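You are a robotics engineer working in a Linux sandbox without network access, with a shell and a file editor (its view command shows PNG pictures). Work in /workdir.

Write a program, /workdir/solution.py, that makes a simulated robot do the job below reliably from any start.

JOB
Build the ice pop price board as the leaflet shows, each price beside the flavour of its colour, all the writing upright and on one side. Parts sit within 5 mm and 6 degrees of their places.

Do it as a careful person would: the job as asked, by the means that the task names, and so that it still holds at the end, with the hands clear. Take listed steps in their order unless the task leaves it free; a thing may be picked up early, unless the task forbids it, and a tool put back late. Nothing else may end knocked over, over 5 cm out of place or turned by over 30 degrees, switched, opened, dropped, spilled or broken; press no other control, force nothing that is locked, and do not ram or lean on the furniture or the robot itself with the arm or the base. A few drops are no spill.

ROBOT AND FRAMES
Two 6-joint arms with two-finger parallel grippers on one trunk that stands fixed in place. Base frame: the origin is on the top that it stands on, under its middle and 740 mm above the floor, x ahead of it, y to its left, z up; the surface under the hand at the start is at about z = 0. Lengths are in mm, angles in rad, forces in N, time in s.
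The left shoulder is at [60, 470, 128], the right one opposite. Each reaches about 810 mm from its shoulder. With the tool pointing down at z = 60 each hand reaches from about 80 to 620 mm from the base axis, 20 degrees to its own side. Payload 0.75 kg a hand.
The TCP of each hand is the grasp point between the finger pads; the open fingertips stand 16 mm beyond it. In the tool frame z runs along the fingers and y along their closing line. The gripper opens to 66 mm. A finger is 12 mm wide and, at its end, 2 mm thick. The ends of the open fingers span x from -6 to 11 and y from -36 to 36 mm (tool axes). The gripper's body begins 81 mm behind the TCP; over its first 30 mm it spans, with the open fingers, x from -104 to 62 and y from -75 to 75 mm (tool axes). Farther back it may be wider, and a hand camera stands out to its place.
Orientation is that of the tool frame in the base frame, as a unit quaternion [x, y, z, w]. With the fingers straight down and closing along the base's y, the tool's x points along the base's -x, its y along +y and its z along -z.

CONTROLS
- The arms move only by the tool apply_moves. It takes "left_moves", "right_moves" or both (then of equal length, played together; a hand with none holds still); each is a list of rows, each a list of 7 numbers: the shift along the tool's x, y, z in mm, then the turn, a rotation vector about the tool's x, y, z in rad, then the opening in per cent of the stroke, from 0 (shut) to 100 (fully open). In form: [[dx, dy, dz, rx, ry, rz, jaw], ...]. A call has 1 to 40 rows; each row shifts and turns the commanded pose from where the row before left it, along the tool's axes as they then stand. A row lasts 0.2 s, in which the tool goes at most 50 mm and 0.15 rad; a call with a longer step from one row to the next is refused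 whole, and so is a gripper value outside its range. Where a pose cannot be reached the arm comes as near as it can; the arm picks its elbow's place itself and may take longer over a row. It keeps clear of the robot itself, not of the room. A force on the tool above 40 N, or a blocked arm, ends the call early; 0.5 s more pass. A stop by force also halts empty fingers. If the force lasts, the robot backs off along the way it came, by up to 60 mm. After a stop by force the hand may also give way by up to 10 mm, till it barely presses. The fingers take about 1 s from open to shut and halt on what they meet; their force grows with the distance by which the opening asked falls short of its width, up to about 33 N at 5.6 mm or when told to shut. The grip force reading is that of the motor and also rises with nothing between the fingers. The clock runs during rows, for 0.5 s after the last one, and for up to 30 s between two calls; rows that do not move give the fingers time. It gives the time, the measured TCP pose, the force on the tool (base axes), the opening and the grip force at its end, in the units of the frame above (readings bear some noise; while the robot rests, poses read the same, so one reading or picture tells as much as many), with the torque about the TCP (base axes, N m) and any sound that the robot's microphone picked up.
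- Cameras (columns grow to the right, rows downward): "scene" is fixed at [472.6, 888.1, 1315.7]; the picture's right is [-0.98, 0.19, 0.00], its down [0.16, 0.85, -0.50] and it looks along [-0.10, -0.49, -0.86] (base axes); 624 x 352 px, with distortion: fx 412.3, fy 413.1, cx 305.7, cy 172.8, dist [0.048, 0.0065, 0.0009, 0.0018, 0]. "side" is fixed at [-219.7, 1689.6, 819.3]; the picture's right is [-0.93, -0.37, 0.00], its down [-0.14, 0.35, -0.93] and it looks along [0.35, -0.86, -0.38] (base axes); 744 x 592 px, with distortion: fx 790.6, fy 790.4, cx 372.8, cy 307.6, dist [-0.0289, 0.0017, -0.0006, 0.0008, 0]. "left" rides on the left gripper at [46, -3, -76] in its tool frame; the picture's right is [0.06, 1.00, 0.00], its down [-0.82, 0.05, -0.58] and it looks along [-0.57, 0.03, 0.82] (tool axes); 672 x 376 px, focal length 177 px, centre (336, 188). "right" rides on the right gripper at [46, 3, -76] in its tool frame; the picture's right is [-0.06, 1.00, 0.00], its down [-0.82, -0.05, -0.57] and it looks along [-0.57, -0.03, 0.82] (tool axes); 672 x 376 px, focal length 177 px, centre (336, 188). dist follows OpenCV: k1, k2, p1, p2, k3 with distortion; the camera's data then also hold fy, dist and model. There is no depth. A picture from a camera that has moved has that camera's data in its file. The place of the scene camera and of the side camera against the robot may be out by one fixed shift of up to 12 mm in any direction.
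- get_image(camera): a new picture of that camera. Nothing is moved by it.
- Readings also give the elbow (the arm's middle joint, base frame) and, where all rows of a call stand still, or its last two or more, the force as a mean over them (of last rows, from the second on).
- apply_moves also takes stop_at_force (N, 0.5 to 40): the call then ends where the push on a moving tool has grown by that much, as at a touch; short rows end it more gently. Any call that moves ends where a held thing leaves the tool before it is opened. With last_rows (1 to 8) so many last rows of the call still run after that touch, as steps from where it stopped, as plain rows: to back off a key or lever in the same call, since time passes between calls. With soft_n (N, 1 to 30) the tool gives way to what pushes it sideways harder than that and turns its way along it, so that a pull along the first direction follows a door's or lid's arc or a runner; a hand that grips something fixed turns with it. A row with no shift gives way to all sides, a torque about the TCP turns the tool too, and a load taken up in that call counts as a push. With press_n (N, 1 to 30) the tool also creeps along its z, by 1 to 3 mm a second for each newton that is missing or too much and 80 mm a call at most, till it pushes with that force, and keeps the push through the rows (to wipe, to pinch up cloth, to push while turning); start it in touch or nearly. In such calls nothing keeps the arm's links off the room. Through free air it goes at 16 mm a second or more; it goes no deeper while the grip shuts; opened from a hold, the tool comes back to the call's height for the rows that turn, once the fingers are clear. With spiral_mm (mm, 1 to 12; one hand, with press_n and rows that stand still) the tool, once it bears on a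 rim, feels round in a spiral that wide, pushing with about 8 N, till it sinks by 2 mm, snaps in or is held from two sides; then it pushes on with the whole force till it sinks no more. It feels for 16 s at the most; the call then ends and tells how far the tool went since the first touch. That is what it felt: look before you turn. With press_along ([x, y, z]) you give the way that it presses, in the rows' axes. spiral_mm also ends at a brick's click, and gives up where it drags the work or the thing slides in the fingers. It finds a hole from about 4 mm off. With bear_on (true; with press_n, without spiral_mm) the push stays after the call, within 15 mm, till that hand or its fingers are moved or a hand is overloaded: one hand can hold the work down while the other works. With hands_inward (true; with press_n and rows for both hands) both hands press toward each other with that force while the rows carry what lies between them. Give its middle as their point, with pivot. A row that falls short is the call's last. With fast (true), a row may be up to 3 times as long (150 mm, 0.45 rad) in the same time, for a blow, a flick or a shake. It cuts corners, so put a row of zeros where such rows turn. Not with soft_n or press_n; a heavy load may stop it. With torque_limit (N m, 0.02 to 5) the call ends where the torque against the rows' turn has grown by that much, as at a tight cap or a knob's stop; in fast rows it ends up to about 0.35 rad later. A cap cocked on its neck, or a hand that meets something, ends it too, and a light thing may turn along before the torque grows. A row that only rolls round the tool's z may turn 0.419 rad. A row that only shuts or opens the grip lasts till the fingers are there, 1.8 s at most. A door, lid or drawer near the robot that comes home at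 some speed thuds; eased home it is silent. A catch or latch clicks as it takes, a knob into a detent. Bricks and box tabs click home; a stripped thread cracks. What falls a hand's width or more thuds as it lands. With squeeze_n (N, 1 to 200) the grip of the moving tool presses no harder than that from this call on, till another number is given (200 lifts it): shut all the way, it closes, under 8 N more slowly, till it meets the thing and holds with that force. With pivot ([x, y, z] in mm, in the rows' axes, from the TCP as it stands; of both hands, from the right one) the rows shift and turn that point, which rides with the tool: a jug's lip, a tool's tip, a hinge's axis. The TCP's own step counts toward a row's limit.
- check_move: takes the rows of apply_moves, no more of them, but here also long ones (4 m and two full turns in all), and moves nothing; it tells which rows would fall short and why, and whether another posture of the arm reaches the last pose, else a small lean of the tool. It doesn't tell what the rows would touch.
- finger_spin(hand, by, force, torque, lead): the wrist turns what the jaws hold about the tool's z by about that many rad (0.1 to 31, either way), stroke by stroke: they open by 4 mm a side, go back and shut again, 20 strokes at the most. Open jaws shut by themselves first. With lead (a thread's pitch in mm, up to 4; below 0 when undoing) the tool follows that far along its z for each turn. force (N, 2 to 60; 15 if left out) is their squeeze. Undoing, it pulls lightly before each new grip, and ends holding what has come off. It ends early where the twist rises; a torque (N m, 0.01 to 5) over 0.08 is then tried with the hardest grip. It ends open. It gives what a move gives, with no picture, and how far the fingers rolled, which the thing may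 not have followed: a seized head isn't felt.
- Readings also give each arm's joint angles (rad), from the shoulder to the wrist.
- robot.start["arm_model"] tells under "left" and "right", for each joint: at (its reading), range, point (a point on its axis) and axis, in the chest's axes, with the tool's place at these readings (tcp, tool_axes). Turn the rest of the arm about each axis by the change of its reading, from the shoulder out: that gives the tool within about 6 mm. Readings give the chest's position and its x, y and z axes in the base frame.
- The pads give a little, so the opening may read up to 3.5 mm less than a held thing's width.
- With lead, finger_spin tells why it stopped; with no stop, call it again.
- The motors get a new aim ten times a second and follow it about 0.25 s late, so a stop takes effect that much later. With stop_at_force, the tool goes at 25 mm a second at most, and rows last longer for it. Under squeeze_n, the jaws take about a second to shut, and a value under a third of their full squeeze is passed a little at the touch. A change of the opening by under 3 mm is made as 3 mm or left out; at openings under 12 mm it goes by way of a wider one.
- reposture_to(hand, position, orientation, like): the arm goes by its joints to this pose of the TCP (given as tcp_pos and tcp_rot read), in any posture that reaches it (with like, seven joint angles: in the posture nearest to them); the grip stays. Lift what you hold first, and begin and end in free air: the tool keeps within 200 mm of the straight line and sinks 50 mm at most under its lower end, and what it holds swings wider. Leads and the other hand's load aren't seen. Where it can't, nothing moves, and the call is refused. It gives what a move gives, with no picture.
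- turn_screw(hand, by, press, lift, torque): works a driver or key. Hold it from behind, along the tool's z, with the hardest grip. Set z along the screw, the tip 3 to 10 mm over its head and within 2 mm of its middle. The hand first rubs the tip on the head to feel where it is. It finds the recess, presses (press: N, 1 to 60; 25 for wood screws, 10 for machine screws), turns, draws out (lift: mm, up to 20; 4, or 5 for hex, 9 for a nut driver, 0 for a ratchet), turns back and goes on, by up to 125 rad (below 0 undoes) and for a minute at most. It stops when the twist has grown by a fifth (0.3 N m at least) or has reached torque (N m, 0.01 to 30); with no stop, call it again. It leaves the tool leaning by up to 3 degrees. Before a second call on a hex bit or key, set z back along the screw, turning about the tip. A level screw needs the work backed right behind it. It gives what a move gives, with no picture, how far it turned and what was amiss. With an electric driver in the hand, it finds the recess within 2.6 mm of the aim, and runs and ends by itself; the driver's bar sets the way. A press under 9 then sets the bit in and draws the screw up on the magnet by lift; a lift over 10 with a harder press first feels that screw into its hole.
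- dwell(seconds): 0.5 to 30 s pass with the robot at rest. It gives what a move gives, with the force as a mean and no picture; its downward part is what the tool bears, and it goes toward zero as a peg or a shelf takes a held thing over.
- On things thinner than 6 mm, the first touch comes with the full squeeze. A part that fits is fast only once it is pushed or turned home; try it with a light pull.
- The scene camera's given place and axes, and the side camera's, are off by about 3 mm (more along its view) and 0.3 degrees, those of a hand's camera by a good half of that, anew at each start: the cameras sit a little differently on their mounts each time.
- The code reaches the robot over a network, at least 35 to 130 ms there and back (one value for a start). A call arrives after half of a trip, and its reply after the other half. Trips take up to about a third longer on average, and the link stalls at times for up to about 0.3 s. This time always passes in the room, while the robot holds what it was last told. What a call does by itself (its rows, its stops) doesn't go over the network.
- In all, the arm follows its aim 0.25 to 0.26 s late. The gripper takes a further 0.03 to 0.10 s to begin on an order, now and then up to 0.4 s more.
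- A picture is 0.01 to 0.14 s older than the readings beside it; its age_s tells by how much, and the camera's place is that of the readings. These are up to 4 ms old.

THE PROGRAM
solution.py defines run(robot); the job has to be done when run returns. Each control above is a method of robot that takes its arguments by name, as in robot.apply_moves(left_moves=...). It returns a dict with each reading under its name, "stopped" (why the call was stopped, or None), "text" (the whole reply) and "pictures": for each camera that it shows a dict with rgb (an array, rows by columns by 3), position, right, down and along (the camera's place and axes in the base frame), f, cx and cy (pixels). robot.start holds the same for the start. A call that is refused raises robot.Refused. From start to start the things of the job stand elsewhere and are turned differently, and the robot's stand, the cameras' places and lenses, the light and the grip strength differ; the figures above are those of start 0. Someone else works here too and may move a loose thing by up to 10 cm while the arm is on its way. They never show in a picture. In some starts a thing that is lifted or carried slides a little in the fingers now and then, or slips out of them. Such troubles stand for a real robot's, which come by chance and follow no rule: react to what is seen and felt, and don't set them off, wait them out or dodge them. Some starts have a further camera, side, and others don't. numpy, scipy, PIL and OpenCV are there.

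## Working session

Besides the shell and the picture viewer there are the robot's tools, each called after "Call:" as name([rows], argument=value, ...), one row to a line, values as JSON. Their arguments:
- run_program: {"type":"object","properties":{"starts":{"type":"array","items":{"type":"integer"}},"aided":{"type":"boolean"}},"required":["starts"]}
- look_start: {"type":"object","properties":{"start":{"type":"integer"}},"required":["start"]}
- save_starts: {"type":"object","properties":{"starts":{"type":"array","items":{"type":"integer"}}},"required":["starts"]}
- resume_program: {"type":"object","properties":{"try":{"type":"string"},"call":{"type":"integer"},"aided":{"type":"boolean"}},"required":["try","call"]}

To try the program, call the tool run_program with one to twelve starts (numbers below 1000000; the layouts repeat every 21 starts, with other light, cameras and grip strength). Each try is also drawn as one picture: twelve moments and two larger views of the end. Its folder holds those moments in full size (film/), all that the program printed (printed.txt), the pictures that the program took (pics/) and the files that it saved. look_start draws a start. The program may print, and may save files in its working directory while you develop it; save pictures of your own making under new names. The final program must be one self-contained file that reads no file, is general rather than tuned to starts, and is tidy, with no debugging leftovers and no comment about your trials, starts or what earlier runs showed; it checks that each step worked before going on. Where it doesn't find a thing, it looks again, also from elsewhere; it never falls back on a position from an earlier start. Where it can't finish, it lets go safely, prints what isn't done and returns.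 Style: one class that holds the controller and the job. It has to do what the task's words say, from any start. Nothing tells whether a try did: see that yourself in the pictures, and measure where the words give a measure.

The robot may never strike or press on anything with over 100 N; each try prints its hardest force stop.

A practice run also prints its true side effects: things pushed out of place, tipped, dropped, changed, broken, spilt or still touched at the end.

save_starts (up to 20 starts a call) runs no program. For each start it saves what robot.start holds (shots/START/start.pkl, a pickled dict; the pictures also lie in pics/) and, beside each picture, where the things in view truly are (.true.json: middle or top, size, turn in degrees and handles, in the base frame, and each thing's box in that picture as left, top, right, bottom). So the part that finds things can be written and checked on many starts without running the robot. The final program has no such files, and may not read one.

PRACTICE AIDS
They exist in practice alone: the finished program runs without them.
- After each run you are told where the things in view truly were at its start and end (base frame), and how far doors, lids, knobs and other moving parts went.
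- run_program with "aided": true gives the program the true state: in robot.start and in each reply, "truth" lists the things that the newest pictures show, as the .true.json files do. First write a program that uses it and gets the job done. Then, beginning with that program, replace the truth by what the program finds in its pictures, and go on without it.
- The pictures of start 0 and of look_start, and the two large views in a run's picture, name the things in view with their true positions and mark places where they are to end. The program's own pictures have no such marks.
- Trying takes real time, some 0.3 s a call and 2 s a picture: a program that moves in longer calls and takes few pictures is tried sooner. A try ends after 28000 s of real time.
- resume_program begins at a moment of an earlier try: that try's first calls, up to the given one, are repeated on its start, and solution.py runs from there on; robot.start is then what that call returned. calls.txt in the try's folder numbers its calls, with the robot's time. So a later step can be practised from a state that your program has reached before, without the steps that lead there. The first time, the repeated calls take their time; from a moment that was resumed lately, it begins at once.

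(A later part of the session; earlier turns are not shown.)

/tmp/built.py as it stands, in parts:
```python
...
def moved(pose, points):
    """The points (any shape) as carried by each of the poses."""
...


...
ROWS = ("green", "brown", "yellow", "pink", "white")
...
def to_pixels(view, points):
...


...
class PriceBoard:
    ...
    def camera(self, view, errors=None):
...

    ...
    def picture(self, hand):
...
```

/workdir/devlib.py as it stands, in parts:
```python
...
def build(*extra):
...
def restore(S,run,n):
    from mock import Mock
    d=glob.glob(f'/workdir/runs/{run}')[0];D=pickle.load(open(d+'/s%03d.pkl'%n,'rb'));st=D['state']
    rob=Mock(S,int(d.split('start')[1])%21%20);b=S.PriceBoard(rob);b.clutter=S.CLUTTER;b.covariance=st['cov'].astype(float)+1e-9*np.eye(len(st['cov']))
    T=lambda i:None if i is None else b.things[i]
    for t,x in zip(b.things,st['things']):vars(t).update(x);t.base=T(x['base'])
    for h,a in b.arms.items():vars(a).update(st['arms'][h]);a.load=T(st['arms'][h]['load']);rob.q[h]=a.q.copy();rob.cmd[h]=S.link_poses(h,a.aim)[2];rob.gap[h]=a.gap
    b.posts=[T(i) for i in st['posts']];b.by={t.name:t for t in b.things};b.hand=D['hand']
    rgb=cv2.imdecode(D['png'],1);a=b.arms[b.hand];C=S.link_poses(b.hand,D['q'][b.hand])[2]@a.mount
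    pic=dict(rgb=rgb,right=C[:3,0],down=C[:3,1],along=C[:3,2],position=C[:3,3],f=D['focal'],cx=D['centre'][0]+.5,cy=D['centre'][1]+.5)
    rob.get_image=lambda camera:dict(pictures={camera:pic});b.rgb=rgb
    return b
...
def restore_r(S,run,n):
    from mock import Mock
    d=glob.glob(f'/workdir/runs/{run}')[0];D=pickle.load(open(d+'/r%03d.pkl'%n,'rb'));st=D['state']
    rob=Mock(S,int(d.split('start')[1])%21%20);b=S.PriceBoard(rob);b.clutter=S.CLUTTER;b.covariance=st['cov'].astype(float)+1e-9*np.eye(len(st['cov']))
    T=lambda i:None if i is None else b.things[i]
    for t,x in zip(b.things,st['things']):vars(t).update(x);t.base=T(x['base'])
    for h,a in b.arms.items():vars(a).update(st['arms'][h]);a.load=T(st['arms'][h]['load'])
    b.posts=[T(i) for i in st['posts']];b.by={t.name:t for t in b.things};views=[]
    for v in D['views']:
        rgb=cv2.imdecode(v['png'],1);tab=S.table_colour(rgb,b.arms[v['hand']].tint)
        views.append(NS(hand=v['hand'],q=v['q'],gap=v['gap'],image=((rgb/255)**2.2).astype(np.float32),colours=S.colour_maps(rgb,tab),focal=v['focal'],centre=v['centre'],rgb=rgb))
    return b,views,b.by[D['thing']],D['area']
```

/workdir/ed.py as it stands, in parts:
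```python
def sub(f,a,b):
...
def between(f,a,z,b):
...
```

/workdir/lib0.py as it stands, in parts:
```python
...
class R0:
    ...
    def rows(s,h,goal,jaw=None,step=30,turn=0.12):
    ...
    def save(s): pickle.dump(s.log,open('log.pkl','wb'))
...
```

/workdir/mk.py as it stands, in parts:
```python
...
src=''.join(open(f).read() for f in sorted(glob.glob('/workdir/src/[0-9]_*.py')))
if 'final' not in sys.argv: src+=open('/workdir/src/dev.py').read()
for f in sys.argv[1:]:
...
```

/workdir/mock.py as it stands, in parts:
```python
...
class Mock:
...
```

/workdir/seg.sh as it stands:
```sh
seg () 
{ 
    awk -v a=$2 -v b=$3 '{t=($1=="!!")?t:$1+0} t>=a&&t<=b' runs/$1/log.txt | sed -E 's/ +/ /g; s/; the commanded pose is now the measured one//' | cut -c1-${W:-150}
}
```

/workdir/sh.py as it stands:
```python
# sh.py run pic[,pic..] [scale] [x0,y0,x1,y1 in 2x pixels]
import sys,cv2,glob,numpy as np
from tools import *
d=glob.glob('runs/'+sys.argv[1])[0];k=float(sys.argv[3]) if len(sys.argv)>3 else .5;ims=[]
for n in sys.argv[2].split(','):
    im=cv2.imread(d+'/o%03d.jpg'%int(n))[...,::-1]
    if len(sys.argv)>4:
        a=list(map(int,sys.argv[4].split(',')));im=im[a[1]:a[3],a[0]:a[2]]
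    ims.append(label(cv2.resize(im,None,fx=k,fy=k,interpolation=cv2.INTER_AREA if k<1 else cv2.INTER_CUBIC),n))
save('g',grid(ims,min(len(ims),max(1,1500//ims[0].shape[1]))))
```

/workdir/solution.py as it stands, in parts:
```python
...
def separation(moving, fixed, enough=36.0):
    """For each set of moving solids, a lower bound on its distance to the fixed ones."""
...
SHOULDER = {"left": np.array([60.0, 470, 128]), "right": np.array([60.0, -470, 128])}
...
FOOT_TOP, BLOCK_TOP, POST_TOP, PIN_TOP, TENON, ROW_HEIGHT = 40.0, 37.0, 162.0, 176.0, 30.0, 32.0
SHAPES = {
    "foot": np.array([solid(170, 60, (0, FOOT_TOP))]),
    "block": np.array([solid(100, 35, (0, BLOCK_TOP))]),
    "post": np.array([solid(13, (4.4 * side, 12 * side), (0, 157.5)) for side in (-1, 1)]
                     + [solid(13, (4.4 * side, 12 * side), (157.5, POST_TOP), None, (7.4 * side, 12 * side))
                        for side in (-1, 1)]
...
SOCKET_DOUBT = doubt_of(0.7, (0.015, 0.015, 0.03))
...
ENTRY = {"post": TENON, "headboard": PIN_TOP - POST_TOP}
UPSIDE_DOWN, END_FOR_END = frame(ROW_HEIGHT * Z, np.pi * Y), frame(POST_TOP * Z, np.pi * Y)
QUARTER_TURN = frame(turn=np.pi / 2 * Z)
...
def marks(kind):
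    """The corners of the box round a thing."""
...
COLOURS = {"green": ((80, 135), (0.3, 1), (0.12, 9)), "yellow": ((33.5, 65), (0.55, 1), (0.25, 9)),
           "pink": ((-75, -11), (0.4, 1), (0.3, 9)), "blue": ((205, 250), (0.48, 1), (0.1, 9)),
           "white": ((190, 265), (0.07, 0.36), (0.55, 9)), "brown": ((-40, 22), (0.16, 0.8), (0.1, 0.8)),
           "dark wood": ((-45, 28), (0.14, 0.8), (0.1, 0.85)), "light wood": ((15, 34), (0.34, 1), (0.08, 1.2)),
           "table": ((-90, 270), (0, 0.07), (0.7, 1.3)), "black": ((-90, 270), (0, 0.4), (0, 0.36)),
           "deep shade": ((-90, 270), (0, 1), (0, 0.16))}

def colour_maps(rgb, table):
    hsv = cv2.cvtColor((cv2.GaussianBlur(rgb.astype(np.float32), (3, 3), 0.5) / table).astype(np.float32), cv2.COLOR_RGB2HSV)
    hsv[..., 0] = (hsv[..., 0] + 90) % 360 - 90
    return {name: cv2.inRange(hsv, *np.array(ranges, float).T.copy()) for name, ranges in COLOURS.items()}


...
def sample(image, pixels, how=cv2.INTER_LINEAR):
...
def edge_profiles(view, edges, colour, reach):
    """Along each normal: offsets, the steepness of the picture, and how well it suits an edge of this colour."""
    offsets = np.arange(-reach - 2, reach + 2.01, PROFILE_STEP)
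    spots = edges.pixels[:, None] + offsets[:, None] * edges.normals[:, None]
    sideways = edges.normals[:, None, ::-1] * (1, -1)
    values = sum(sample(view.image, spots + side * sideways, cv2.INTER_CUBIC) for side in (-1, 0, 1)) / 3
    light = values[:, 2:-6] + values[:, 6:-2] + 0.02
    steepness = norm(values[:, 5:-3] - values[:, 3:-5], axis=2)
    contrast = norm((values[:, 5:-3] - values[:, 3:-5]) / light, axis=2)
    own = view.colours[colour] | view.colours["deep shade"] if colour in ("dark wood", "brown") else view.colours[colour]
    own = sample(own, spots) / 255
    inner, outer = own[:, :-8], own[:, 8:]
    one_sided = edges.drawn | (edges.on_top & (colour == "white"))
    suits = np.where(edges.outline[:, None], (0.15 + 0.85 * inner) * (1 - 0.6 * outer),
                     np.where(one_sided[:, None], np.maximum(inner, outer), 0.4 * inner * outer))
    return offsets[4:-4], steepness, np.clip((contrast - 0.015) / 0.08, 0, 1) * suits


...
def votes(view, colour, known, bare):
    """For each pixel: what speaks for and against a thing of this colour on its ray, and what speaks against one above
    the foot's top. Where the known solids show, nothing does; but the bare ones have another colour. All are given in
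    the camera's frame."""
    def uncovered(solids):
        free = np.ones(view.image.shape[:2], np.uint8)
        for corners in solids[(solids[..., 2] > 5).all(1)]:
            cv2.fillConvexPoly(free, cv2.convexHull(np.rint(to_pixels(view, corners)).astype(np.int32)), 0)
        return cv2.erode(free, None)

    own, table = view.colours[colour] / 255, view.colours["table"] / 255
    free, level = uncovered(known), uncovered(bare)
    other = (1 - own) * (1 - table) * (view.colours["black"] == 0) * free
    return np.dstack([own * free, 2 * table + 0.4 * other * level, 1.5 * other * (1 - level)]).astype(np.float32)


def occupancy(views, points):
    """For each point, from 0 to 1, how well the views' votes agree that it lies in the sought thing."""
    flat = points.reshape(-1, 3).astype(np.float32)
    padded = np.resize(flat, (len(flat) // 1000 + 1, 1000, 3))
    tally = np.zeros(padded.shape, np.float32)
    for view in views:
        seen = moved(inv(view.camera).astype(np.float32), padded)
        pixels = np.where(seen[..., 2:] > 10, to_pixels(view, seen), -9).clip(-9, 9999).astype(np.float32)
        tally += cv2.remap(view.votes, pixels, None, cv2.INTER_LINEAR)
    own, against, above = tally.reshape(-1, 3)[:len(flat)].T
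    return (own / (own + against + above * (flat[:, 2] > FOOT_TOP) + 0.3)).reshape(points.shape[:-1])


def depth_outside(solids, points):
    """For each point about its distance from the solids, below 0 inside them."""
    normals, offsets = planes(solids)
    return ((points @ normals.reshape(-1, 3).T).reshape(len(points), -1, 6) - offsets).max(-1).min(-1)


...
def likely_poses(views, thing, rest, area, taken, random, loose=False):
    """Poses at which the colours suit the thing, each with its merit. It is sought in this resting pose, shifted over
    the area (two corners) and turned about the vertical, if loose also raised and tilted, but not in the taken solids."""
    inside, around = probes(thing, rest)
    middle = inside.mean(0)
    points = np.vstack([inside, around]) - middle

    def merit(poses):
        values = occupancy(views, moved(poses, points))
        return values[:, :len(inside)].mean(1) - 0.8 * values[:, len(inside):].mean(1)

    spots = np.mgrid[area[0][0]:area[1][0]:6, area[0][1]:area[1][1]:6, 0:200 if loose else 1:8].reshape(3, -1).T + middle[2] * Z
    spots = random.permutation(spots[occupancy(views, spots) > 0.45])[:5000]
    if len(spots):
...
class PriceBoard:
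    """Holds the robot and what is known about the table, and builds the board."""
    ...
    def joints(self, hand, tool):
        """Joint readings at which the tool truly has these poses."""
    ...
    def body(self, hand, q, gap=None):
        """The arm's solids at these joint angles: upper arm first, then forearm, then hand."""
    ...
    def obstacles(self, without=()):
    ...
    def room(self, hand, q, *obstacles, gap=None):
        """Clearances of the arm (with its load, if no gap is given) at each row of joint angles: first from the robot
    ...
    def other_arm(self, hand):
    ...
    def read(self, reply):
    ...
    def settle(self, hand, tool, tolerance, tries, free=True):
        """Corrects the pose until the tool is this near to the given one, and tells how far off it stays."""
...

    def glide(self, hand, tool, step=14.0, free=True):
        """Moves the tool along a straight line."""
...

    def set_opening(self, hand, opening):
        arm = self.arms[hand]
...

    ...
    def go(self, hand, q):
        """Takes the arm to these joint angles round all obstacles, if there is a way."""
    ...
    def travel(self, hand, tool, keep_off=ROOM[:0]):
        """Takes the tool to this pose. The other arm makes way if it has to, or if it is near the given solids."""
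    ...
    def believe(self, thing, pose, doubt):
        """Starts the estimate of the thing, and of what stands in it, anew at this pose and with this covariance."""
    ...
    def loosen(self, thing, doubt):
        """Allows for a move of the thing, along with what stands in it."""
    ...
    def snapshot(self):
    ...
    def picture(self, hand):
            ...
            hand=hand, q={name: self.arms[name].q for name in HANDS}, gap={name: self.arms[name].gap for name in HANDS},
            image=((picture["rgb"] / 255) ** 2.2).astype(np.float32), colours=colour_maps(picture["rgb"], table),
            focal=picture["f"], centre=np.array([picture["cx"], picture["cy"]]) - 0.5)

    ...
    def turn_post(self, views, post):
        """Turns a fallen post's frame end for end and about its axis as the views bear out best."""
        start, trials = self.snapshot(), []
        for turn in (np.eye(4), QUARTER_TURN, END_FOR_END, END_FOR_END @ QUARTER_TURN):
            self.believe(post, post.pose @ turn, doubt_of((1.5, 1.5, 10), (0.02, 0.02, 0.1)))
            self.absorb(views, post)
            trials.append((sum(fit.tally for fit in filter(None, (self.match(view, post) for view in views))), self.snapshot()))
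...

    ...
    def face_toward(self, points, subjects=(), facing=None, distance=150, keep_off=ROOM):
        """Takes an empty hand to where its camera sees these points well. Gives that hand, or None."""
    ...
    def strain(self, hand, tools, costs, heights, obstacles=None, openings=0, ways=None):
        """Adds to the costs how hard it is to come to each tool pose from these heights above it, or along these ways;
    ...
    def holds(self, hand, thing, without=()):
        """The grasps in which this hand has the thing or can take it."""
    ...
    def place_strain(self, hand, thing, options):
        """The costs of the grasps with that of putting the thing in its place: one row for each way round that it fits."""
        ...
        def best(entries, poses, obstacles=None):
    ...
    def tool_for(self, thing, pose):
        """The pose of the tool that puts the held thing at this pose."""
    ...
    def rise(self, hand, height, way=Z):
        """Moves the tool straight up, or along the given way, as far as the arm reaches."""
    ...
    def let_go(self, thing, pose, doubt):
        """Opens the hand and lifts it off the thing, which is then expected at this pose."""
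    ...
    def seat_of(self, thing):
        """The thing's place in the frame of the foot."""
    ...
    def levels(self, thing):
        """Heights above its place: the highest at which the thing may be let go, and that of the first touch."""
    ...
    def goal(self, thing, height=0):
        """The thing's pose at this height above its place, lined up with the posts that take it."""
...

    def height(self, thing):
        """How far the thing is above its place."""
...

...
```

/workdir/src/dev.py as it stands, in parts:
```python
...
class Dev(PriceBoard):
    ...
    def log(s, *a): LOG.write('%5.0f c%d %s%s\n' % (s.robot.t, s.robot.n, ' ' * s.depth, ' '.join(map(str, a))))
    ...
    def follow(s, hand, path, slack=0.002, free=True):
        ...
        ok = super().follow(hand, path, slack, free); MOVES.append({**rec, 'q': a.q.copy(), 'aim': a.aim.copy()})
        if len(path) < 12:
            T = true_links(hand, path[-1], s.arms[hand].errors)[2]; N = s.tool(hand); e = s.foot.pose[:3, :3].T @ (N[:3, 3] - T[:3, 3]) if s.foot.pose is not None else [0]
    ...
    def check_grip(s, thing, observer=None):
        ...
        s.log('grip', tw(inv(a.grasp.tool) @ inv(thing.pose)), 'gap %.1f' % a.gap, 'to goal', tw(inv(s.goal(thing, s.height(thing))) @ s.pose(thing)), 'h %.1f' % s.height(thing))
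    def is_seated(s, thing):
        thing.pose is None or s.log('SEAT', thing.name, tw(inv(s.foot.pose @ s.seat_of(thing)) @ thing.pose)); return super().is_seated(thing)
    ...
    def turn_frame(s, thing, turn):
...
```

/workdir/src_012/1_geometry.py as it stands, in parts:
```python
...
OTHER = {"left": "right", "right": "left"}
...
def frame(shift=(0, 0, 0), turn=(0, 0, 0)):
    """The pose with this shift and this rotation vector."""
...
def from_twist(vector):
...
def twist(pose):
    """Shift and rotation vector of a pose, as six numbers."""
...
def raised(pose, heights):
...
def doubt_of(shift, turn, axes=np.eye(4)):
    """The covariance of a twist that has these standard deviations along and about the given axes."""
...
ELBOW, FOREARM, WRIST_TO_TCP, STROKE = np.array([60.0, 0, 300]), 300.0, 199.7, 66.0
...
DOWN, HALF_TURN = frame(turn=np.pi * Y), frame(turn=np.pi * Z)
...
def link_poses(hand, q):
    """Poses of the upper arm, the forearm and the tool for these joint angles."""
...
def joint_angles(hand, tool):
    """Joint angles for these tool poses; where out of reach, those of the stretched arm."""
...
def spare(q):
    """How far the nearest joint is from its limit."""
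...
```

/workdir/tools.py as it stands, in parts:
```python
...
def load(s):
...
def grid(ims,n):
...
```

```bash
cd /workdir; n=$(awk '$1>=750 && $1<=780 && $3=="pic" {printf "%s,", $4}' runs/015_start36/log.txt); echo $n; python sh.py 015_start36 $(echo $n | tr ',' '\n' | grep . | tail -4 | paste -sd,) 0.55
```

```text
117,118,119,120,121,122,123,
```

View /workdir/v/g.png

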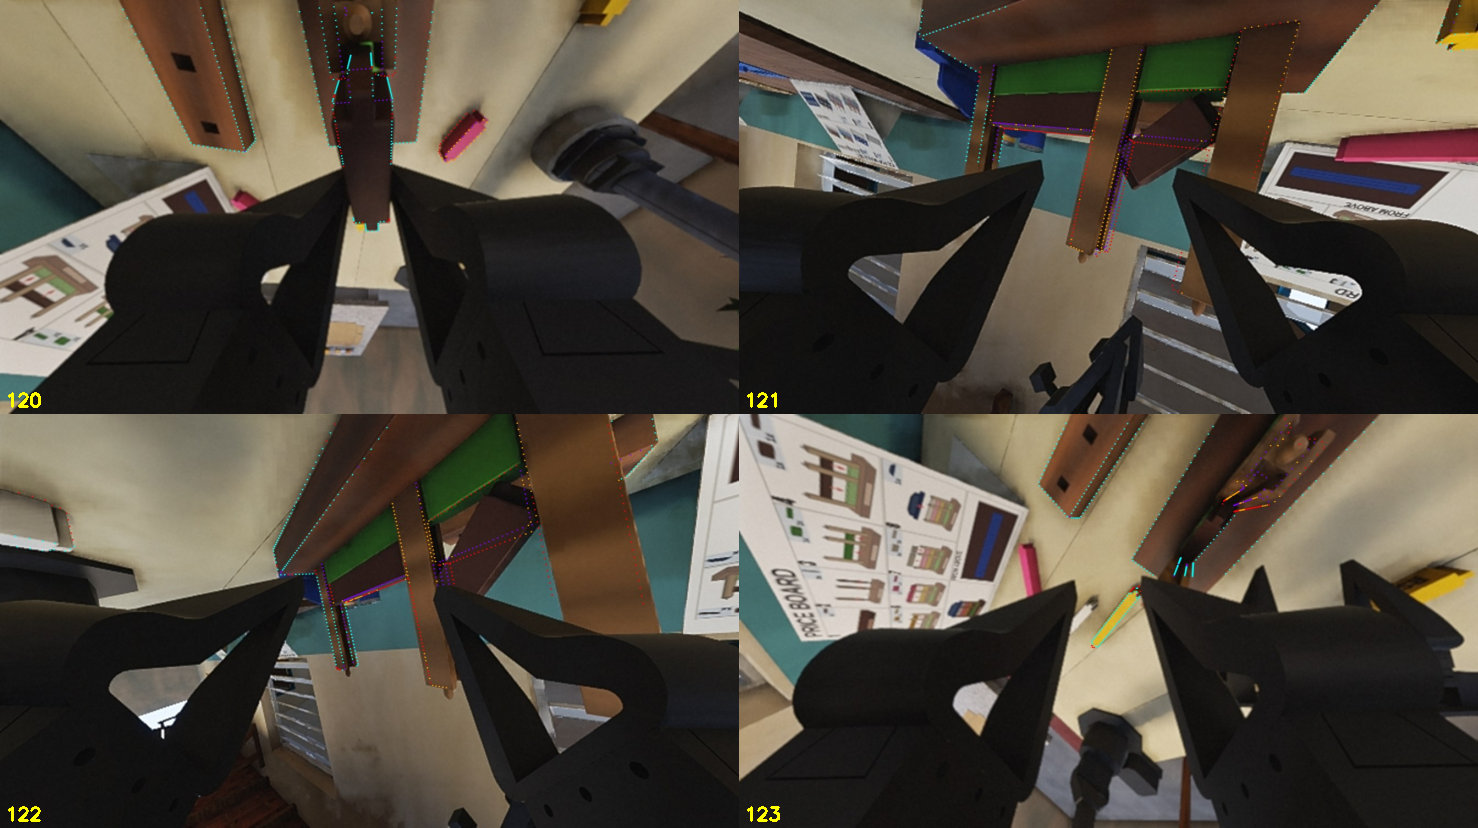

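```bash
cd /workdir; cat > ins.py <<'EOF'
import sys,glob,re,pickle,numpy as np
from devlib import *
S=build();rows=[]
for d in sorted(sum([glob.glob('runs/'+a+'_*') for a in sys.argv[2:]],[])):
    L=[l.split() for l in open(d+'/log.txt') if '!!' not in l];name=None;grip=None
    for i,w in enumerate(L):
        if len(w)<3:continue
        if w[2]=='INSERT':name=w[3]+' '+(w[4] if len(w)>4 else '');grip=None
        if w[2]=='LET_GO':name=None
        if not name or not name.endswith(('slat','tile')):continue
        if w[2]=='pic':pic=int(w[3])
        if w[2]=='mv':mv=w;pre=last if 'last' in dir() else w;last=w
        if w[2]=='grip':
            g=np.array([float(x) for x in w[3:6]+w[7:10]+w[14:17]+w[18:21]+w[22:23]]);row=S.ROWS.index(name.split()[0]);lev=g[-1]+32*row
            if grip is not None and lev<165 and grip[-1]+32*row>172:
                st=pickle.load(open(d+'/s%03d.pkl'%gpic,'rb'))['state'];P=[st['things'][k]['pose'] for k in st['posts']];P=P[:2] if 'slat' in name else P[1:]
                gap=S.norm(S.moved(P[0],160*S.Z)-S.moved(P[1],160*S.Z))-(176 if 'slat' in name else 86)
                rows.append((d[5:].replace('_start','s'),name,w[0],gap,float(pre[8]),float(mv[8]),float(mv[9]),float(mv[10]),g[2]-grip[2],g[10]-grip[10],g[4]-grip[4],g[6],lev))
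            grip=g;gpic=pic
A=np.array([r[3:] for r in rows]);print(len(A),'cols: gap, x miss before, miss x y z after, slid z, tilt to goal change, turn in grip, x to goal, level')
for k in('slat','tile'):
    B=A[[k in r[1] for r in rows]];print(k,len(B),'mean',B.mean(0).round(1),'sd',B.std(0).round(1),'turned>3:',(abs(B[:,7])>3).sum())
for r in rows:
    if abs(r[10])>float(sys.argv[1]) or r[7]>4 or abs(r[8])>2.5:print(*r[:3],np.round(r[3:],1))
EOF
export OMP_NUM_THREADS=1 OPENBLAS_NUM_THREADS=1; grep -m1 ' mv ' runs/015_start36/log.txt; sed -i 's/float(pre\[8\]),float(mv\[8\]),float(mv\[9\]),float(mv\[10\])/float(pre[8]),float(mv[8]),float(mv[9]),float(mv[10])/' ins.py; python ins.py 3 013 015
```

```text
    4 c3    mv l 8 z 317 miss 0.0 | 0.3 F 2 -1 2
163 cols: gap, x miss before, miss x y z after, slid z, tilt to goal change, turn in grip, x to goal, level
slat 71 mean [  1.1   0.    0.2  -0.1   1.1  -0.1  -0.8   0.8   0.5 150.5] sd [0.5 0.4 0.7 0.7 2.8 0.5 3.2 3.3 1.8 2.6] turned>3: 15
tile 92 mean [  0.5  -0.1  -0.1  -0.1   2.7  -0.1  -0.1  -0.4  -0.1 152.3] sd [0.4 0.5 1.1 0.7 5.4 0.6 2.4 1.6 1.7 5.3] turned>3: 10
013s23 yellow slat 598 [  1.2  -0.8  -0.4   0.2   1.6   0.4   6.3   7.2  -1.4 153.6]
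013s23 white tile 829 [  0.5   0.4  -1.7  -0.1  11.6  -2.2   4.   -3.3  -3.7 159.2]
013s23 white tile 838 [  0.5  -0.6  -0.6  -0.3  12.   -1.6   5.6  -3.   -2.3 160. ]
013s24 brown tile 543 [  0.4   0.3  -0.1   1.8   4.8  -1.9   0.    1.1  -0.9 152.9]
013s25 green tile 502 [  0.2   0.3  -1.7   0.   12.6  -0.2   1.8   0.4  -2.7 161.6]
013s25 green tile 511 [  0.4  -0.5  -2.1  -0.3  12.6  -0.1   1.4   0.3  -2.9 161.5]
013s25 white slat 940 [  1.3  -0.6  -0.9  -0.7   7.   -0.9  -2.2  -1.4   2.7 156.2]
013s25 white tile 994 [  0.7  -0.4   1.   -0.9  12.7  -0.8  -3.   -3.2   1.1 161.6]
013s25 white tile 1003 [  0.7   0.4   0.3   0.4  13.2  -0.1   1.7  -1.6  -0.2 162.8]
013s27 green slat 410 [  0.4   0.4   1.   -0.6   3.7   0.4  -8.3   8.7   3.2 152.5]
013s28 brown slat 536 [  0.8  -0.1   0.2  -1.2   4.1   0.   -4.3  -5.5   1.7 155.9]
013s28 yellow slat 709 [  1.    0.1  -0.3  -0.4   4.8   0.7   5.    5.8  -3.8 154.3]
013s28 yellow tile 775 [  0.1   0.3  -4.4  -0.5   9.9   0.6   3.3  -1.2  -6.1 160.3]
013s28 white slat 917 [  1.   -0.8   1.2   0.6   3.5  -0.2  -5.8  -6.6   2.8 154. ]
013s28 white tile 999 [  0.7   0.5  -1.8  -0.2   6.1  -0.7  -5.4  -4.8  -0.8 154.9]
013s29 green tile 438 [ -0.3  -0.8   0.9  -0.8   9.8   0.2  -5.2  -6.2   1.  160.2]
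013s29 green tile 447 [ -0.2   0.7  -0.6  -0.1   6.6   0.6  -4.1  -3.7  -1.8 157. ]
013s29 brown slat 492 [  1.6   0.5  -0.5  -1.6   5.5   0.3   6.    6.6  -2.8 154.2]
015s30 yellow tile 802 [  0.6   0.1   0.1  -1.1   6.5   2.   -2.1   3.7  -0.8 158.9]
015s30 white slat 971 [  1.5  -0.2   0.9   0.3   3.1   0.7  -5.8   7.1   3.  153.6]
015s30 white tile 1044 [  0.6  -0.1  -0.3   0.1   9.5  -0.1   4.7  -3.1  -1.9 159.1]
015s33 green tile 445 [ -0.    0.5  -0.1   0.1  12.1  -0.3  -1.5   0.3   0.4 161.4]
015s33 green tile 459 [ -0.1  -1.1   0.8  -1.3  11.9  -0.6  -0.2   0.6   1.3 161.3]
015s33 green tile 467 [ -0.1  -0.2   0.7  -2.2  11.2   0.2  -0.7  -0.1   1.8 161.1]
015s33 green tile 481 [  0.   -0.1   0.9   0.4  12.    0.1  -1.4  -0.5   1.5 161.6]
015s34 green slat 451 [  0.9  -0.7  -0.7  -0.8   5.6   0.1   5.6   6.7  -2.4 153.9]
015s34 green tile 520 [  0.4  -0.1  -0.8  -0.2  10.6   0.3   4.1  -2.7  -1.7 160.2]
015s34 green tile 530 [  0.6   0.   -0.8  -0.1  10.3  -0.1   4.6  -3.5  -1.4 159.6]
015s34 green tile 541 [  0.7  -0.1  -0.5  -1.7  11.5  -0.1   2.4  -1.7  -1.1 160.4]
015s34 green tile 549 [  0.7  -0.6   0.   -0.7   9.4   0.2   5.8  -4.7  -0.8 159. ]
015s34 yellow slat 779 [  1.3  -0.8  -0.7   0.4   5.4   0.4   6.2   7.   -2.  154.4]
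015s35 green tile 969 [  1.2  -0.7  -0.4   2.   10.3   0.2   2.7  -5.   -1.3 160.5]
015s36 brown slat 691 [ -0.1   0.5   0.5   0.1   1.3   0.8  -8.3   8.8   3.7 151.8]
015s36 brown tile 758 [  0.1  -0.8  -0.8  -0.1   5.2  -2.6   1.7  -2.7  -1.3 152.7]
015s36 yellow slat 919 [  0.6  -0.4  -0.3  -0.7   7.3   2.1 -12.4  11.6   4.2 147.3]
015s36 yellow tile 1893 [  0.5  -0.2   4.5   0.4  13.5   0.   -9.3   0.    5.9 160.5]
015s36 yellow tile 1908 [  0.5   0.1   4.9   1.6   8.2   0.   -0.9   0.    5.7 158.2]
015s37 brown slat 543 [  1.4  -0.1   1.9   0.5  11.1  -0.3  -2.1  -0.1   3.2 160.5]
015s37 brown slat 556 [  1.4   0.3   1.6  -0.2   3.2  -0.9  -4.5  -5.8   5.7 152.8]
015s37 yellow slat 674 [  1.4   0.3   0.2   0.3   1.4  -0.8  -7.5   7.2   5.3 148.8]
015s37 pink slat 861 [  1.5  -0.3   2.   -0.7   4.4  -0.2  -5.8  -6.9   4.4 154.3]
015s40 yellow tile 1112 [  0.7   0.2   1.4  -0.5  12.2  -0.2  -2.4   0.3   2.2 161.4]
015s40 yellow tile 1126 [  0.8   0.    0.1   0.1  10.6   0.6  -2.1   0.3   1.5 161.3]
015s40 yellow tile 1139 [  0.8   0.3   0.   -0.1  11.6   0.1  -1.7   0.2   0.9 161.3]
015s40 white slat 1418 [  1.6  -0.1   0.2  -0.5   5.2  -1.4  -8.4   5.8   4.  154.2]
015s43 green slat 470 [  0.4  -0.4   1.   -0.5  10.1  -0.2  -5.   -2.7   1.7 157.3]
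```

```bash
cd /workdir; . seg.sh; seg 015_start33 436 470 | grep pic | cut -c1-100; cat > cu.py <<'EOF'
import sys,pickle
from devlib import *
S=build();ims=[]
for a in sys.argv[1:]:
    run,n=a.split(':');b=restore(S,run,int(n));v=b.picture(b.hand);C=b.camera(v)
    P=[S.moved(S.inv(C)@p.pose,160*S.Z) for p in b.posts[1:]];u=np.mean([S.to_pixels(v,p) for p in P],0).astype(int)
    im=cv2.getRectSubPix(b.rgb,(150,100),tuple(map(float,u)));ims.append(cv2.resize(((im/255)**.7*255).astype(np.uint8),None,fx=4.5,fy=4.5,interpolation=cv2.INTER_CUBIC))
save('g',grid(ims,2))
EOF
export OMP_NUM_THREADS=1; n=$(awk '$1>=438 && $1<=460 && $3=="pic" {printf "015_start33:%s ", $4}' runs/015_start33/log.txt | cut -d' ' -f1-4); echo $n; python cu.py $n
```

```text
 436 c212 pic 80 left ok 5 bad HELD 0.95/40 d -0.2 -0.1 2.9 | 0.0 0.7 0.1
 436 c213 pic 81 right ok 7 bad ps:0.48/15/0 HELD 0.89/44 d -0.9 -0.1 -0.3 | -0.2 -0.1 0.1
 438 c215 pic 82 left ok 5 bad HELD 0.97/32 d 0.9 -0.0 0.1 | -0.0 0.0 -0.0
 438 c216 pic 83 right ok 8 bad ps:0.31/16/1 HELD 0.92/48 d -0.8 0.3 -0.2 | 0.1 0.1 0.1
 445 c221 pic 84 left ok 5 bad HELD 0.92/34 d 0.2 0.2 0.0 | -0.2 0.1 -0.0
 445 c222 pic 85 right ok 8 bad ps:0.22/15/0 HELD 0.94/44 d -0.6 -0.1 -0.1 | -0.1 0.2 -0.0
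 449 c225 pic 86 left ok 5 bad HELD 0.94/32 d 0.5 0.0 0.7 | -0.0 -0.6 -0.0
 449 c226 pic 87 right ok 8 bad ps:0.34/16/1 HELD 0.79/49 d -0.3 0.0 -0.1 | -0.1 0.0 0.1
 459 c233 pic 88 left ok 5 bad HELD 0.95/33 d 0.2 0.0 -0.1 | -0.2 0.0 -0.0
 459 c234 pic 89 right ok 8 bad p1:0.50/8/1 ps:0.07/14/0 HELD 1.00/49 d -1.0 0.2 -0.2 | 0.3 0.5 0.0
 463 c237 pic 90 left ok 5 bad HELD 1.00/31 d 0.6 0.1 -0.2 | -0.0 -1.0 -0.0
 463 c238 pic 91 right ok 8 bad ps:0.44/17/1 HELD 0.99/60 d -0.5 0.2 0.3 | 0.1 0.5 0.0
 467 c241 pic 92 left ok 5 bad HELD 0.87/33 d 0.7 -0.0 0.5 | -0.1 -0.7 -0.0
 467 c242 pic 93 right ok 9 bad ps:0.16/15/0 HELD 0.91/61 d -0.9 0.2 -0.4 | 0.1 0.5 -0.0
015_start33:82 015_start33:83 015_start33:84 015_start33:85
```

View /workdir/v/g.png

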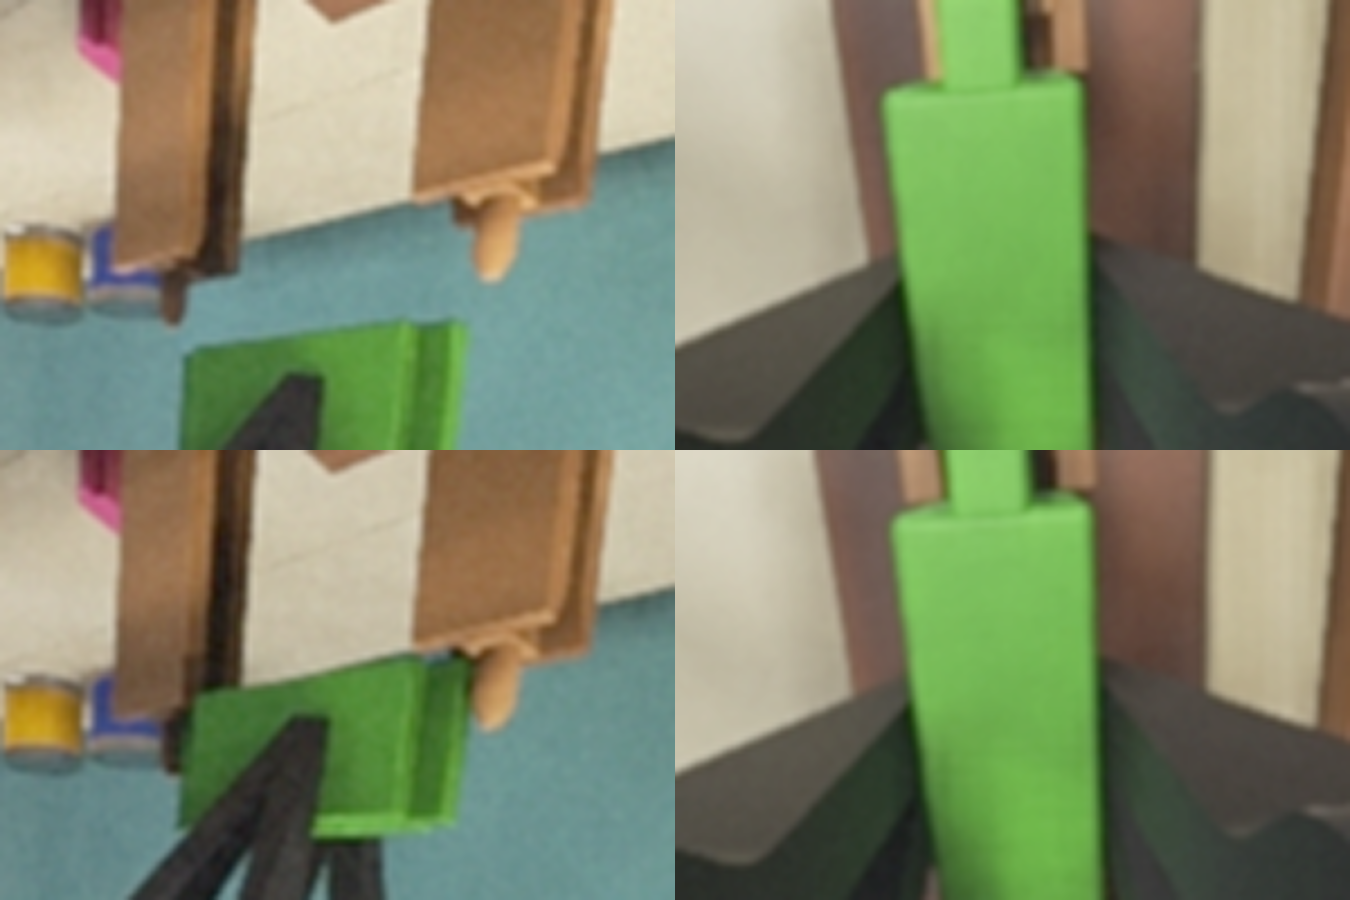

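```bash
cd /workdir; cat > e8.py <<'EOF'
from ed import *
# memory
sub(3,'''    return {name: cv2.inRange(hsv, *np.array(ranges, float).T.copy()) for name, ranges in COLOURS.items()}
''','''    return sum((cv2.inRange(hsv, *np.array(ranges, float).T.copy()) & 1).astype(np.uint16) << bit
               for bit, ranges in enumerate(COLOURS.values()))


def shows(view, *colours):
    """For each pixel 1 if it has any of these colours, else 0."""
    return (view.colours & sum(1 << list(COLOURS).index(colour) for colour in colours) > 0).astype(np.float32)
''')
sub(3,'''def colour_maps(rgb, table):
''','''def colour_bits(rgb, table):
    """For each pixel, one bit for each of the colours that it may have."""
''')
sub(5,'colours=colour_maps(','colours=colour_bits(')
between(3,'    own = view.colours[colour] | view.colours["deep shade"]','    inner, outer','''    own = sample(shows(view, colour, "deep shade" if colour in ("dark wood", "brown") else colour), spots)
''')
sub(3,'return (view.colours & sum(1 << list(COLOURS).index(colour) for colour in colours) > 0)','return (view.colours & sum(1 << list(COLOURS).index(colour) for colour in set(colours)) > 0)')
sub(3,'own, table = view.colours[colour] / 255, view.colours["table"] / 255','own, table = shows(view, colour), shows(view, "table")')
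sub(3,'''    other = (1 - own) * (1 - table) * (view.colours["black"] == 0) * free
    return np.dstack([own * free, 2 * table + 0.4 * other * level, 1.5 * other * (1 - level)]).astype(np.float32)
''','''    other = (1 - shows(view, colour, "table", "black")) * free
    return np.dstack([100 * own * free, 200 * table + 40 * other * level, 150 * other * (1 - level)]).astype(np.uint8)
''')
between(3,'    flat = points.reshape(-1, 3).astype(np.float32)','def depth_outside','''    values = []
    for some in np.array_split(points.reshape(-1, 3).astype(np.float32), points.size // 90000 + 1):
        tally = np.zeros(some.shape, np.float32)
        for view in views:
            seen = moved(inv(view.camera).astype(np.float32), some)
            pixels = np.where(seen[:, 2:] > 10, to_pixels(view, seen), -9).clip(-9, 9999).astype(np.float32)
            tally += cv2.remap(view.votes, pixels[None], None, cv2.INTER_LINEAR)[0]
        own, against, above = tally.T
        values.append(own / (own + against + above * (some[:, 2] > FOOT_TOP) + 30))
    return np.concatenate(values).reshape(points.shape[:-1])


''')
sub(3,'values = occupancy(views, moved(poses, points))','values = occupancy(views, moved(poses.astype(np.float32), points))')
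sub(3,'points = np.vstack([inside, around]) - middle','points = (np.vstack([inside, around]) - middle).astype(np.float32)')
# which end of a post
sub(5,'''        """Turns a fallen post's frame end for end and about its axis as the views bear out best."""
        start, trials = self.snapshot(), []
        for turn in (np.eye(4), QUARTER_TURN, END_FOR_END, END_FOR_END @ QUARTER_TURN):
            self.believe(post, post.pose @ turn, doubt_of((1.5, 1.5, 10), (0.02, 0.02, 0.1)))
''','''        """Turns a fallen post's frame about its axis and, if it lies, end for end, as the views bear out best."""
        start, trials = self.snapshot(), []
        poses = post.pose @ np.array([np.eye(4), QUARTER_TURN, END_FOR_END, END_FOR_END @ QUARTER_TURN])
        for pose in poses[poses[:, 2, 2] > -0.7]:
            self.believe(post, pose, doubt_of((1.5, 1.5, 10), (0.02, 0.02, 0.1)))
''')
# insertion
between(4,'    def glide(self','    def set_opening','''    def glide(self, hand, tools, step=14.0, free=True):
        """Moves the tool along a straight line to this pose, or through these poses with a halt at each."""
        poses = [self.tool(hand)]
        for tool in np.reshape(tools, (-1, 4, 4)):
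            way = twist(inv(poses[-1]) @ tool)
            count = int(max(norm(way[:3]), 250 * norm(way[3:])) / step) + 1
            poses += list(poses[-1] @ from_twist(np.outer(np.arange(1, count + 1) / count, way))) + [tool]
        self.follow(hand, self.joints(hand, np.array(poses[1:-1])), free=free)

''')
between(8,'    def height(self, thing):','    def is_seated','''    def way_in(self, thing, end):
        """Poses from above the thing's place to where it is well in. A slat or tile has little play, so it comes
        tilted: this end (-1 or 1) goes into its groove and presses that post aside, then the other end comes down."""
        entry = self.levels(thing)[1]
        if thing.kind in ENTRY:
            return np.array([self.goal(thing, height) for height in (entry + 25, entry + 9, entry + 5, 0)])
        corner = end * SHAPES[thing.kind][0, :, 0].max()
        return np.array([self.goal(thing, entry + height) @ frame((corner + end * shift) * X, lift / 2 / corner * Y) @ frame(-corner * X)
                         for height, shift, lift in TILTED_ENTRY])

    def lag_behind(self, thing, pose):
        """How far the thing is above this pose, at the corner of its underside where that is most."""
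        underside = marks(thing.kind)[:4]
        return (moved(self.pose(thing), underside) - moved(pose, underside))[:, 2].max()

    def insert(self, thing):
        hand, grasp = thing.holder, self.arms[thing.holder].grasp
        release, entry = self.levels(thing)
        if self.place_strain(hand, thing, self.holds(hand, thing)).argmin():
            self.turn_frame(thing, HALF_TURN)

        def tools(end):
            return self.tool_for(thing, self.way_in(thing, end))

        def lowest(obstacles):
            """The deepest pose of the tool from which it can let the thing go."""
            poses = self.tool_for(thing, np.array([self.goal(thing, height) for height in np.linspace(release, 0, int(release / 4) + 1)]))
            q = self.joints(hand, poses)
            clear = (self.room(hand, q, obstacles, gap=grasp.width + 14).min(0) > 5) & (spare(q) > 0)
            return poses[max(0, np.cumprod(clear).sum() - 1)]

        self.attempt = hand, self.tool_for(thing, self.goal(thing))
        costs = {end: self.strain(hand, tools(end)[:4], 0, [0], self.obstacles(), grasp.width).max() for end in (-1, 1)}
        ends = sorted(costs, key=lambda end: costs[end] + end * np.sign(self.seat_of(thing)[0, 3]) * -0.5)
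        ends = ends[:1 + int(np.isfinite(costs[ends[1]]))]
        swept = np.array([lowest(self.obstacles())] + [tools(end)[2] for end in ends])
        swept = np.concatenate(self.body(hand, self.joints(hand, swept)))
        self.travel(hand, tools(ends[0])[0], keep_off=swept)
        underside = marks(thing.kind)[:4]
        points = np.vstack([moved(self.goal(thing, height), underside) for height in (entry - 10, entry + 20)])
        self.set_opening(OTHER[hand], STROKE)
        observer = self.face_toward(points, [thing, self.foot] + [post for post in self.posts if post.base is self.foot],
                                    np.outer((-1, 1), self.foot.pose[:3, 1]), max(140, 0.75 * np.ptp(underside)), swept)
        self.loosen(self.foot, doubt_of((0.5, 0.5, 0), (0, 0, 0.003)))
        self.check_grip(thing, observer)
        if self.foot.misses > 1:
            raise RuntimeError("the foot doesn't show where it was")
        for end in np.resize(ends, 4):
            self.glide(hand, tools(end)[1])
            self.check_grip(thing, observer)
            self.settle(hand, tools(end)[2], 1.0, 5)
            self.glide(hand, tools(end)[3:], step=7, free=False)
            self.check_grip(thing, observer)
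            if self.lag_behind(thing, self.way_in(thing, end)[-1]) < 7:
                break
            self.rise(hand, 36)
        else:
            raise RuntimeError(f"the {thing.name} doesn't go in")
        if thing.kind in ENTRY:
            self.glide(hand, self.tool_for(thing, self.goal(thing, -6)), free=False)
        else:
            self.glide(hand, lowest(np.concatenate([self.obstacles(), self.other_arm(hand)])), free=False)
        thing.base, thing.seat = self.foot, self.seat_of(thing)
        self.let_go(thing, self.goal(thing), SOCKET_DOUBT + doubt_of((0.5, 0.5, 1.5), 0))

''')
sub(2,'''UPSIDE_DOWN, END_FOR_END =''','''# The way of a slat or tile into its grooves: the height of its leading end above the pins' tips, its shift toward that
# end, and the lift of its other end.
TILTED_ENTRY = ((25, -1.5, 10), (9, -1.5, 10), (5, -1.5, 10), (-19, -1.5, 10), (-19, 2.5, 10), (-20, 2.5, 0), (-30, 1, 0))
UPSIDE_DOWN, END_FOR_END =''')
s=open('src/dev.py').read()
s=s.replace("    def is_seated(s, thing):","    def height(s, thing): return s.pose(thing)[2, 3] - s.goal(thing)[2, 3]\n    def lag_behind(s, thing, pose):\n        r = super().lag_behind(thing, pose); s.log('DIP', thing.name, '%.1f' % r); return r\n    def is_seated(s, thing):").replace("if len(path) < 12:","if len(path) < 12 or not free:")
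open('src/dev.py','w').write(s)
s=open('devlib.py').read().replace('S.colour_maps','S.colour_bits');open('devlib.py','w').write(s)
EOF
python e8.py; export OMP_NUM_THREADS=1 OPENBLAS_NUM_THREADS=1; python mem.py; python mk.py; cp solution.py /tmp/keep.py
python - <<'EOF'
src=open('/workdir/src/1_geometry.py').read()
open('/workdir/solution.py','w').write(src+'''
import pickle
def run(robot):
    rng=np.random.default_rng(1);out=[];hand='right'
    here=frame(robot.start['right_tcp_pos'],Rotation.from_quat(robot.start['right_tcp_rot']).as_rotvec())
    while len(out)<330:
        a,r=rng.uniform(-.6,2.2),rng.uniform(110,230)
        T=frame((60+r*np.cos(a),-470+r*np.sin(a),24),rng.uniform(-3.1,3.1)*Z)@DOWN@frame(turn=(0,rng.normal()*.3,0))
        qs=joint_angles(hand,raised(T,np.array([0,90.])));q0=joint_angles(hand,here)
        if spare(qs).min()<.05: continue
        up=raised(T,90);path=[here,raised(here,60)]+list(link_poses(hand,np.linspace(joint_angles(hand,raised(here,60)),qs[1],9))[2][1:])+[raised(T,h) for h in (75,60,45,30,15,0)]
        P=np.array(path);rows=[s+[50] for s in twist(inv(P[:-1])@P[1:]).tolist()]
        try: out.append((T,robot.check_move(right_moves=rows)['text']))
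        except robot.Refused as e: out.append((T,'REF '+str(e)))
    pickle.dump(out,open('probe.pkl','wb'))
''')
EOF
```

```text
base 79
views 190
stock 240 {'votes': 9, 'likely_poses': 39, 'fit_edges': 9} 28.350650787353516 kept 16
inf
295 {'votes': 9, 'likely_poses': 76, 'fit_edges': 9, 'holds': 51, 'plan_direct': 0, 'plan_relay': 0, 'plan_handover': 5, 'vantages': 15}
1936 lines
```

Call:
resume_program(try="013_start25", call=312)

```text
start 25: the program ran to its end; ended at 627 s after 330 calls; force stops 0; side effects: none; picture: runs/016_start25/film.png
truly, at the start (base frame, mm): price board foot middle [297.0, 47.0, 20.0], turned -105.0 degrees; grooved post middle [488.0, 96.0, 110.0], turned -90.0 degrees; grooved post middle [488.0, 26.0, 110.0], turned -90.0 degrees; grooved post middle [488.0, -44.0, 110.0], turned -90.0 degrees; coconut slat middle [342.0, 348.0, 16.0], turned -80.0 degrees; white price tile middle [264.0, -242.0, 16.0], turned -13.0 degrees; strawberry slat middle [549.0, 256.0, 16.0], turned 98.0 degrees; pink price tile middle [72.0, -154.0, 16.0], turned -94.0 degrees; mango slat middle [142.0, 269.0, 16.0], turned -3.0 degrees; yellow price tile middle [597.0, -83.0, 16.0], turned 86.0 degrees; chocolate slat middle [442.0, 382.0, 16.0], turned -87.0 degrees; brown price tile middle [184.0, -361.0, 16.0], turned 87.0 degrees; lime slat middle [262.0, 376.0, 16.0], turned -89.0 degrees; green price tile middle [145.0, 123.0, 16.0], turned -102.0 degrees; headboard middle [554.0, -305.0, 39.0], turned 60.0 degrees; post block middle [488.0, 26.0, 19.0], turned -90.0 degrees
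truly, at the end (base frame, mm): price board foot middle [297.0, 47.0, 20.0], turned -105.0 degrees; grooved post middle [286.0, 3.0, 113.0], turned -104.0 degrees; grooved post middle [330.0, 174.0, 113.0], turned -104.0 degrees; grooved post middle [264.0, -79.0, 113.0], turned -104.0 degrees; coconut slat middle [342.0, 348.0, 16.0], turned -80.0 degrees; white price tile middle [264.0, -242.0, 16.0], turned -13.0 degrees; strawberry slat middle [549.0, 256.0, 16.0], turned 98.0 degrees; pink price tile middle [72.0, -154.0, 16.0], turned -94.0 degrees; mango slat middle [142.0, 269.0, 16.0], turned -3.0 degrees; yellow price tile middle [597.0, -83.0, 16.0], turned 86.0 degrees; chocolate slat middle [307.0, 88.0, 88.0], turned -104.0 degrees; brown price tile middle [184.0, -361.0, 16.0], turned 87.0 degrees; lime slat middle [308.0, 90.0, 56.0], turned -104.0 degrees; green price tile middle [274.0, -39.0, 56.0], turned -105.0 degrees; headboard middle [554.0, -305.0, 39.0], turned 60.0 degrees; post block middle [488.0, 26.0, 19.0], turned -90.0 degrees
```

```bash
cd /workdir; cp /tmp/keep.py solution.py; export OMP_NUM_THREADS=1 OPENBLAS_NUM_THREADS=1; cat > pr.py <<'EOF'
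import pickle,re,collections
from devlib import *
from mock import Mock
S=build();b=S.PriceBoard(Mock(S,4));D=pickle.load(open('runs/016_start25/probe.pkl','rb'))
print(collections.Counter(re.sub(r'[-\d.]+','#',t.split('(')[1].split(';')[0] if '(' in t else t)[:70] for T,t in D).most_common(5))
P=[];H=(75,60,45,30,15,0)
for T,t in D:
    m=re.search(r'short: row ([\d, ]+)',t);rows=[int(x) for x in m[1].replace(',',' ').split()] if m else []
    if rows and (rows[0]<10 or 'body' not in t):continue
    for k,h in enumerate(H):
        P.append((S.raised(T,h),10+k in rows))
        if 10+k in rows:break
T=np.array([p[0] for p in P]);bad=np.array([p[1] for p in P]);q=S.joint_angles('right',T);print(len(T),bad.sum())
body=b.body('right',q,33);own=b.room('right',q,gap=33)[0]
print('own bad',np.percentile(own[bad],[0,25,50,75,90,100]),'good',np.percentile(own[~bad],[0,1,5,10,25]))
up=S.inv(S.link_poses('right',q)[0])[:,None];fold=body[:,4:]@np.swapaxes(up[...,:3,:3],-1,-2)+up[...,None,:3,3]
a=S.separation(body[:,1:],S.ROBOT_STAND,90.);c=S.separation(fold,S.UPPER_ARM_SHAPE,90.)
for n,v in(('stand',a),('upper',c)):print(n,'bad',np.percentile(v[bad],[0,25,50,75,90,100]),'good',np.percentile(v[~bad],[0,1,5,10,25]))
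# distance of points on the tool's axis from the shoulder's column
for back in(0,60,100,140,200):
    p=T[:,:3,3]-back*T[:,:3,2]-S.SHOULDER['right'];d=np.hypot(np.hypot(p[:,0],p[:,1]),np.maximum(p[:,2],0));print(back,'bad',np.percentile(d[bad],[0,50,90,100]),'good',np.percentile(d[~bad],[0,1,5,10,25]))
print('elbow bad',np.percentile(q[bad,2],[0,10,50,100]),'good',np.percentile(q[~bad,2],[50,90,99,100]))
pickle.dump((T,bad),open('/tmp/pb.pkl','wb'))
EOF
python pr.py
```

```text
[('every row is in reach', 210), ("row #: the arm would meet the robot's body", 120)]
1645 120
own bad [-40.8  -12.2   -4.96   3.38   8.99  25.9 ] good [-40.8  -21.64  -5.56   2.2   14.39]
stand bad [-25.8    2.8   10.04  18.38  23.99  40.9 ] good [-25.8   -6.64   9.44  17.2   29.39]
upper bad [-3.82 31.13 39.36 47.53 53.04 71.71] good [ 2.94 19.75 37.32 45.61 64.04]
0 bad [110.45 136.75 166.24 211.64] good [110.45 125.07 139.19 149.05 162.79]
60 bad [105.45 139.23 158.34 182.84] good [108.33 128.82 142.15 150.37 166.61]
100 bad [114.33 144.79 162.45 181.45] good [121.77 136.42 149.14 155.44 172.58]
140 bad [128.06 159.16 177.22 208.26] good [132.14 145.12 159.63 167.44 183.87]
200 bad [133.64 193.21 220.38 258.31] good [140.04 168.61 185.2  196.08 212.89]
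elbow bad [2.46 2.6  2.69 2.89] good [2.55 2.68 2.78 2.87]
```

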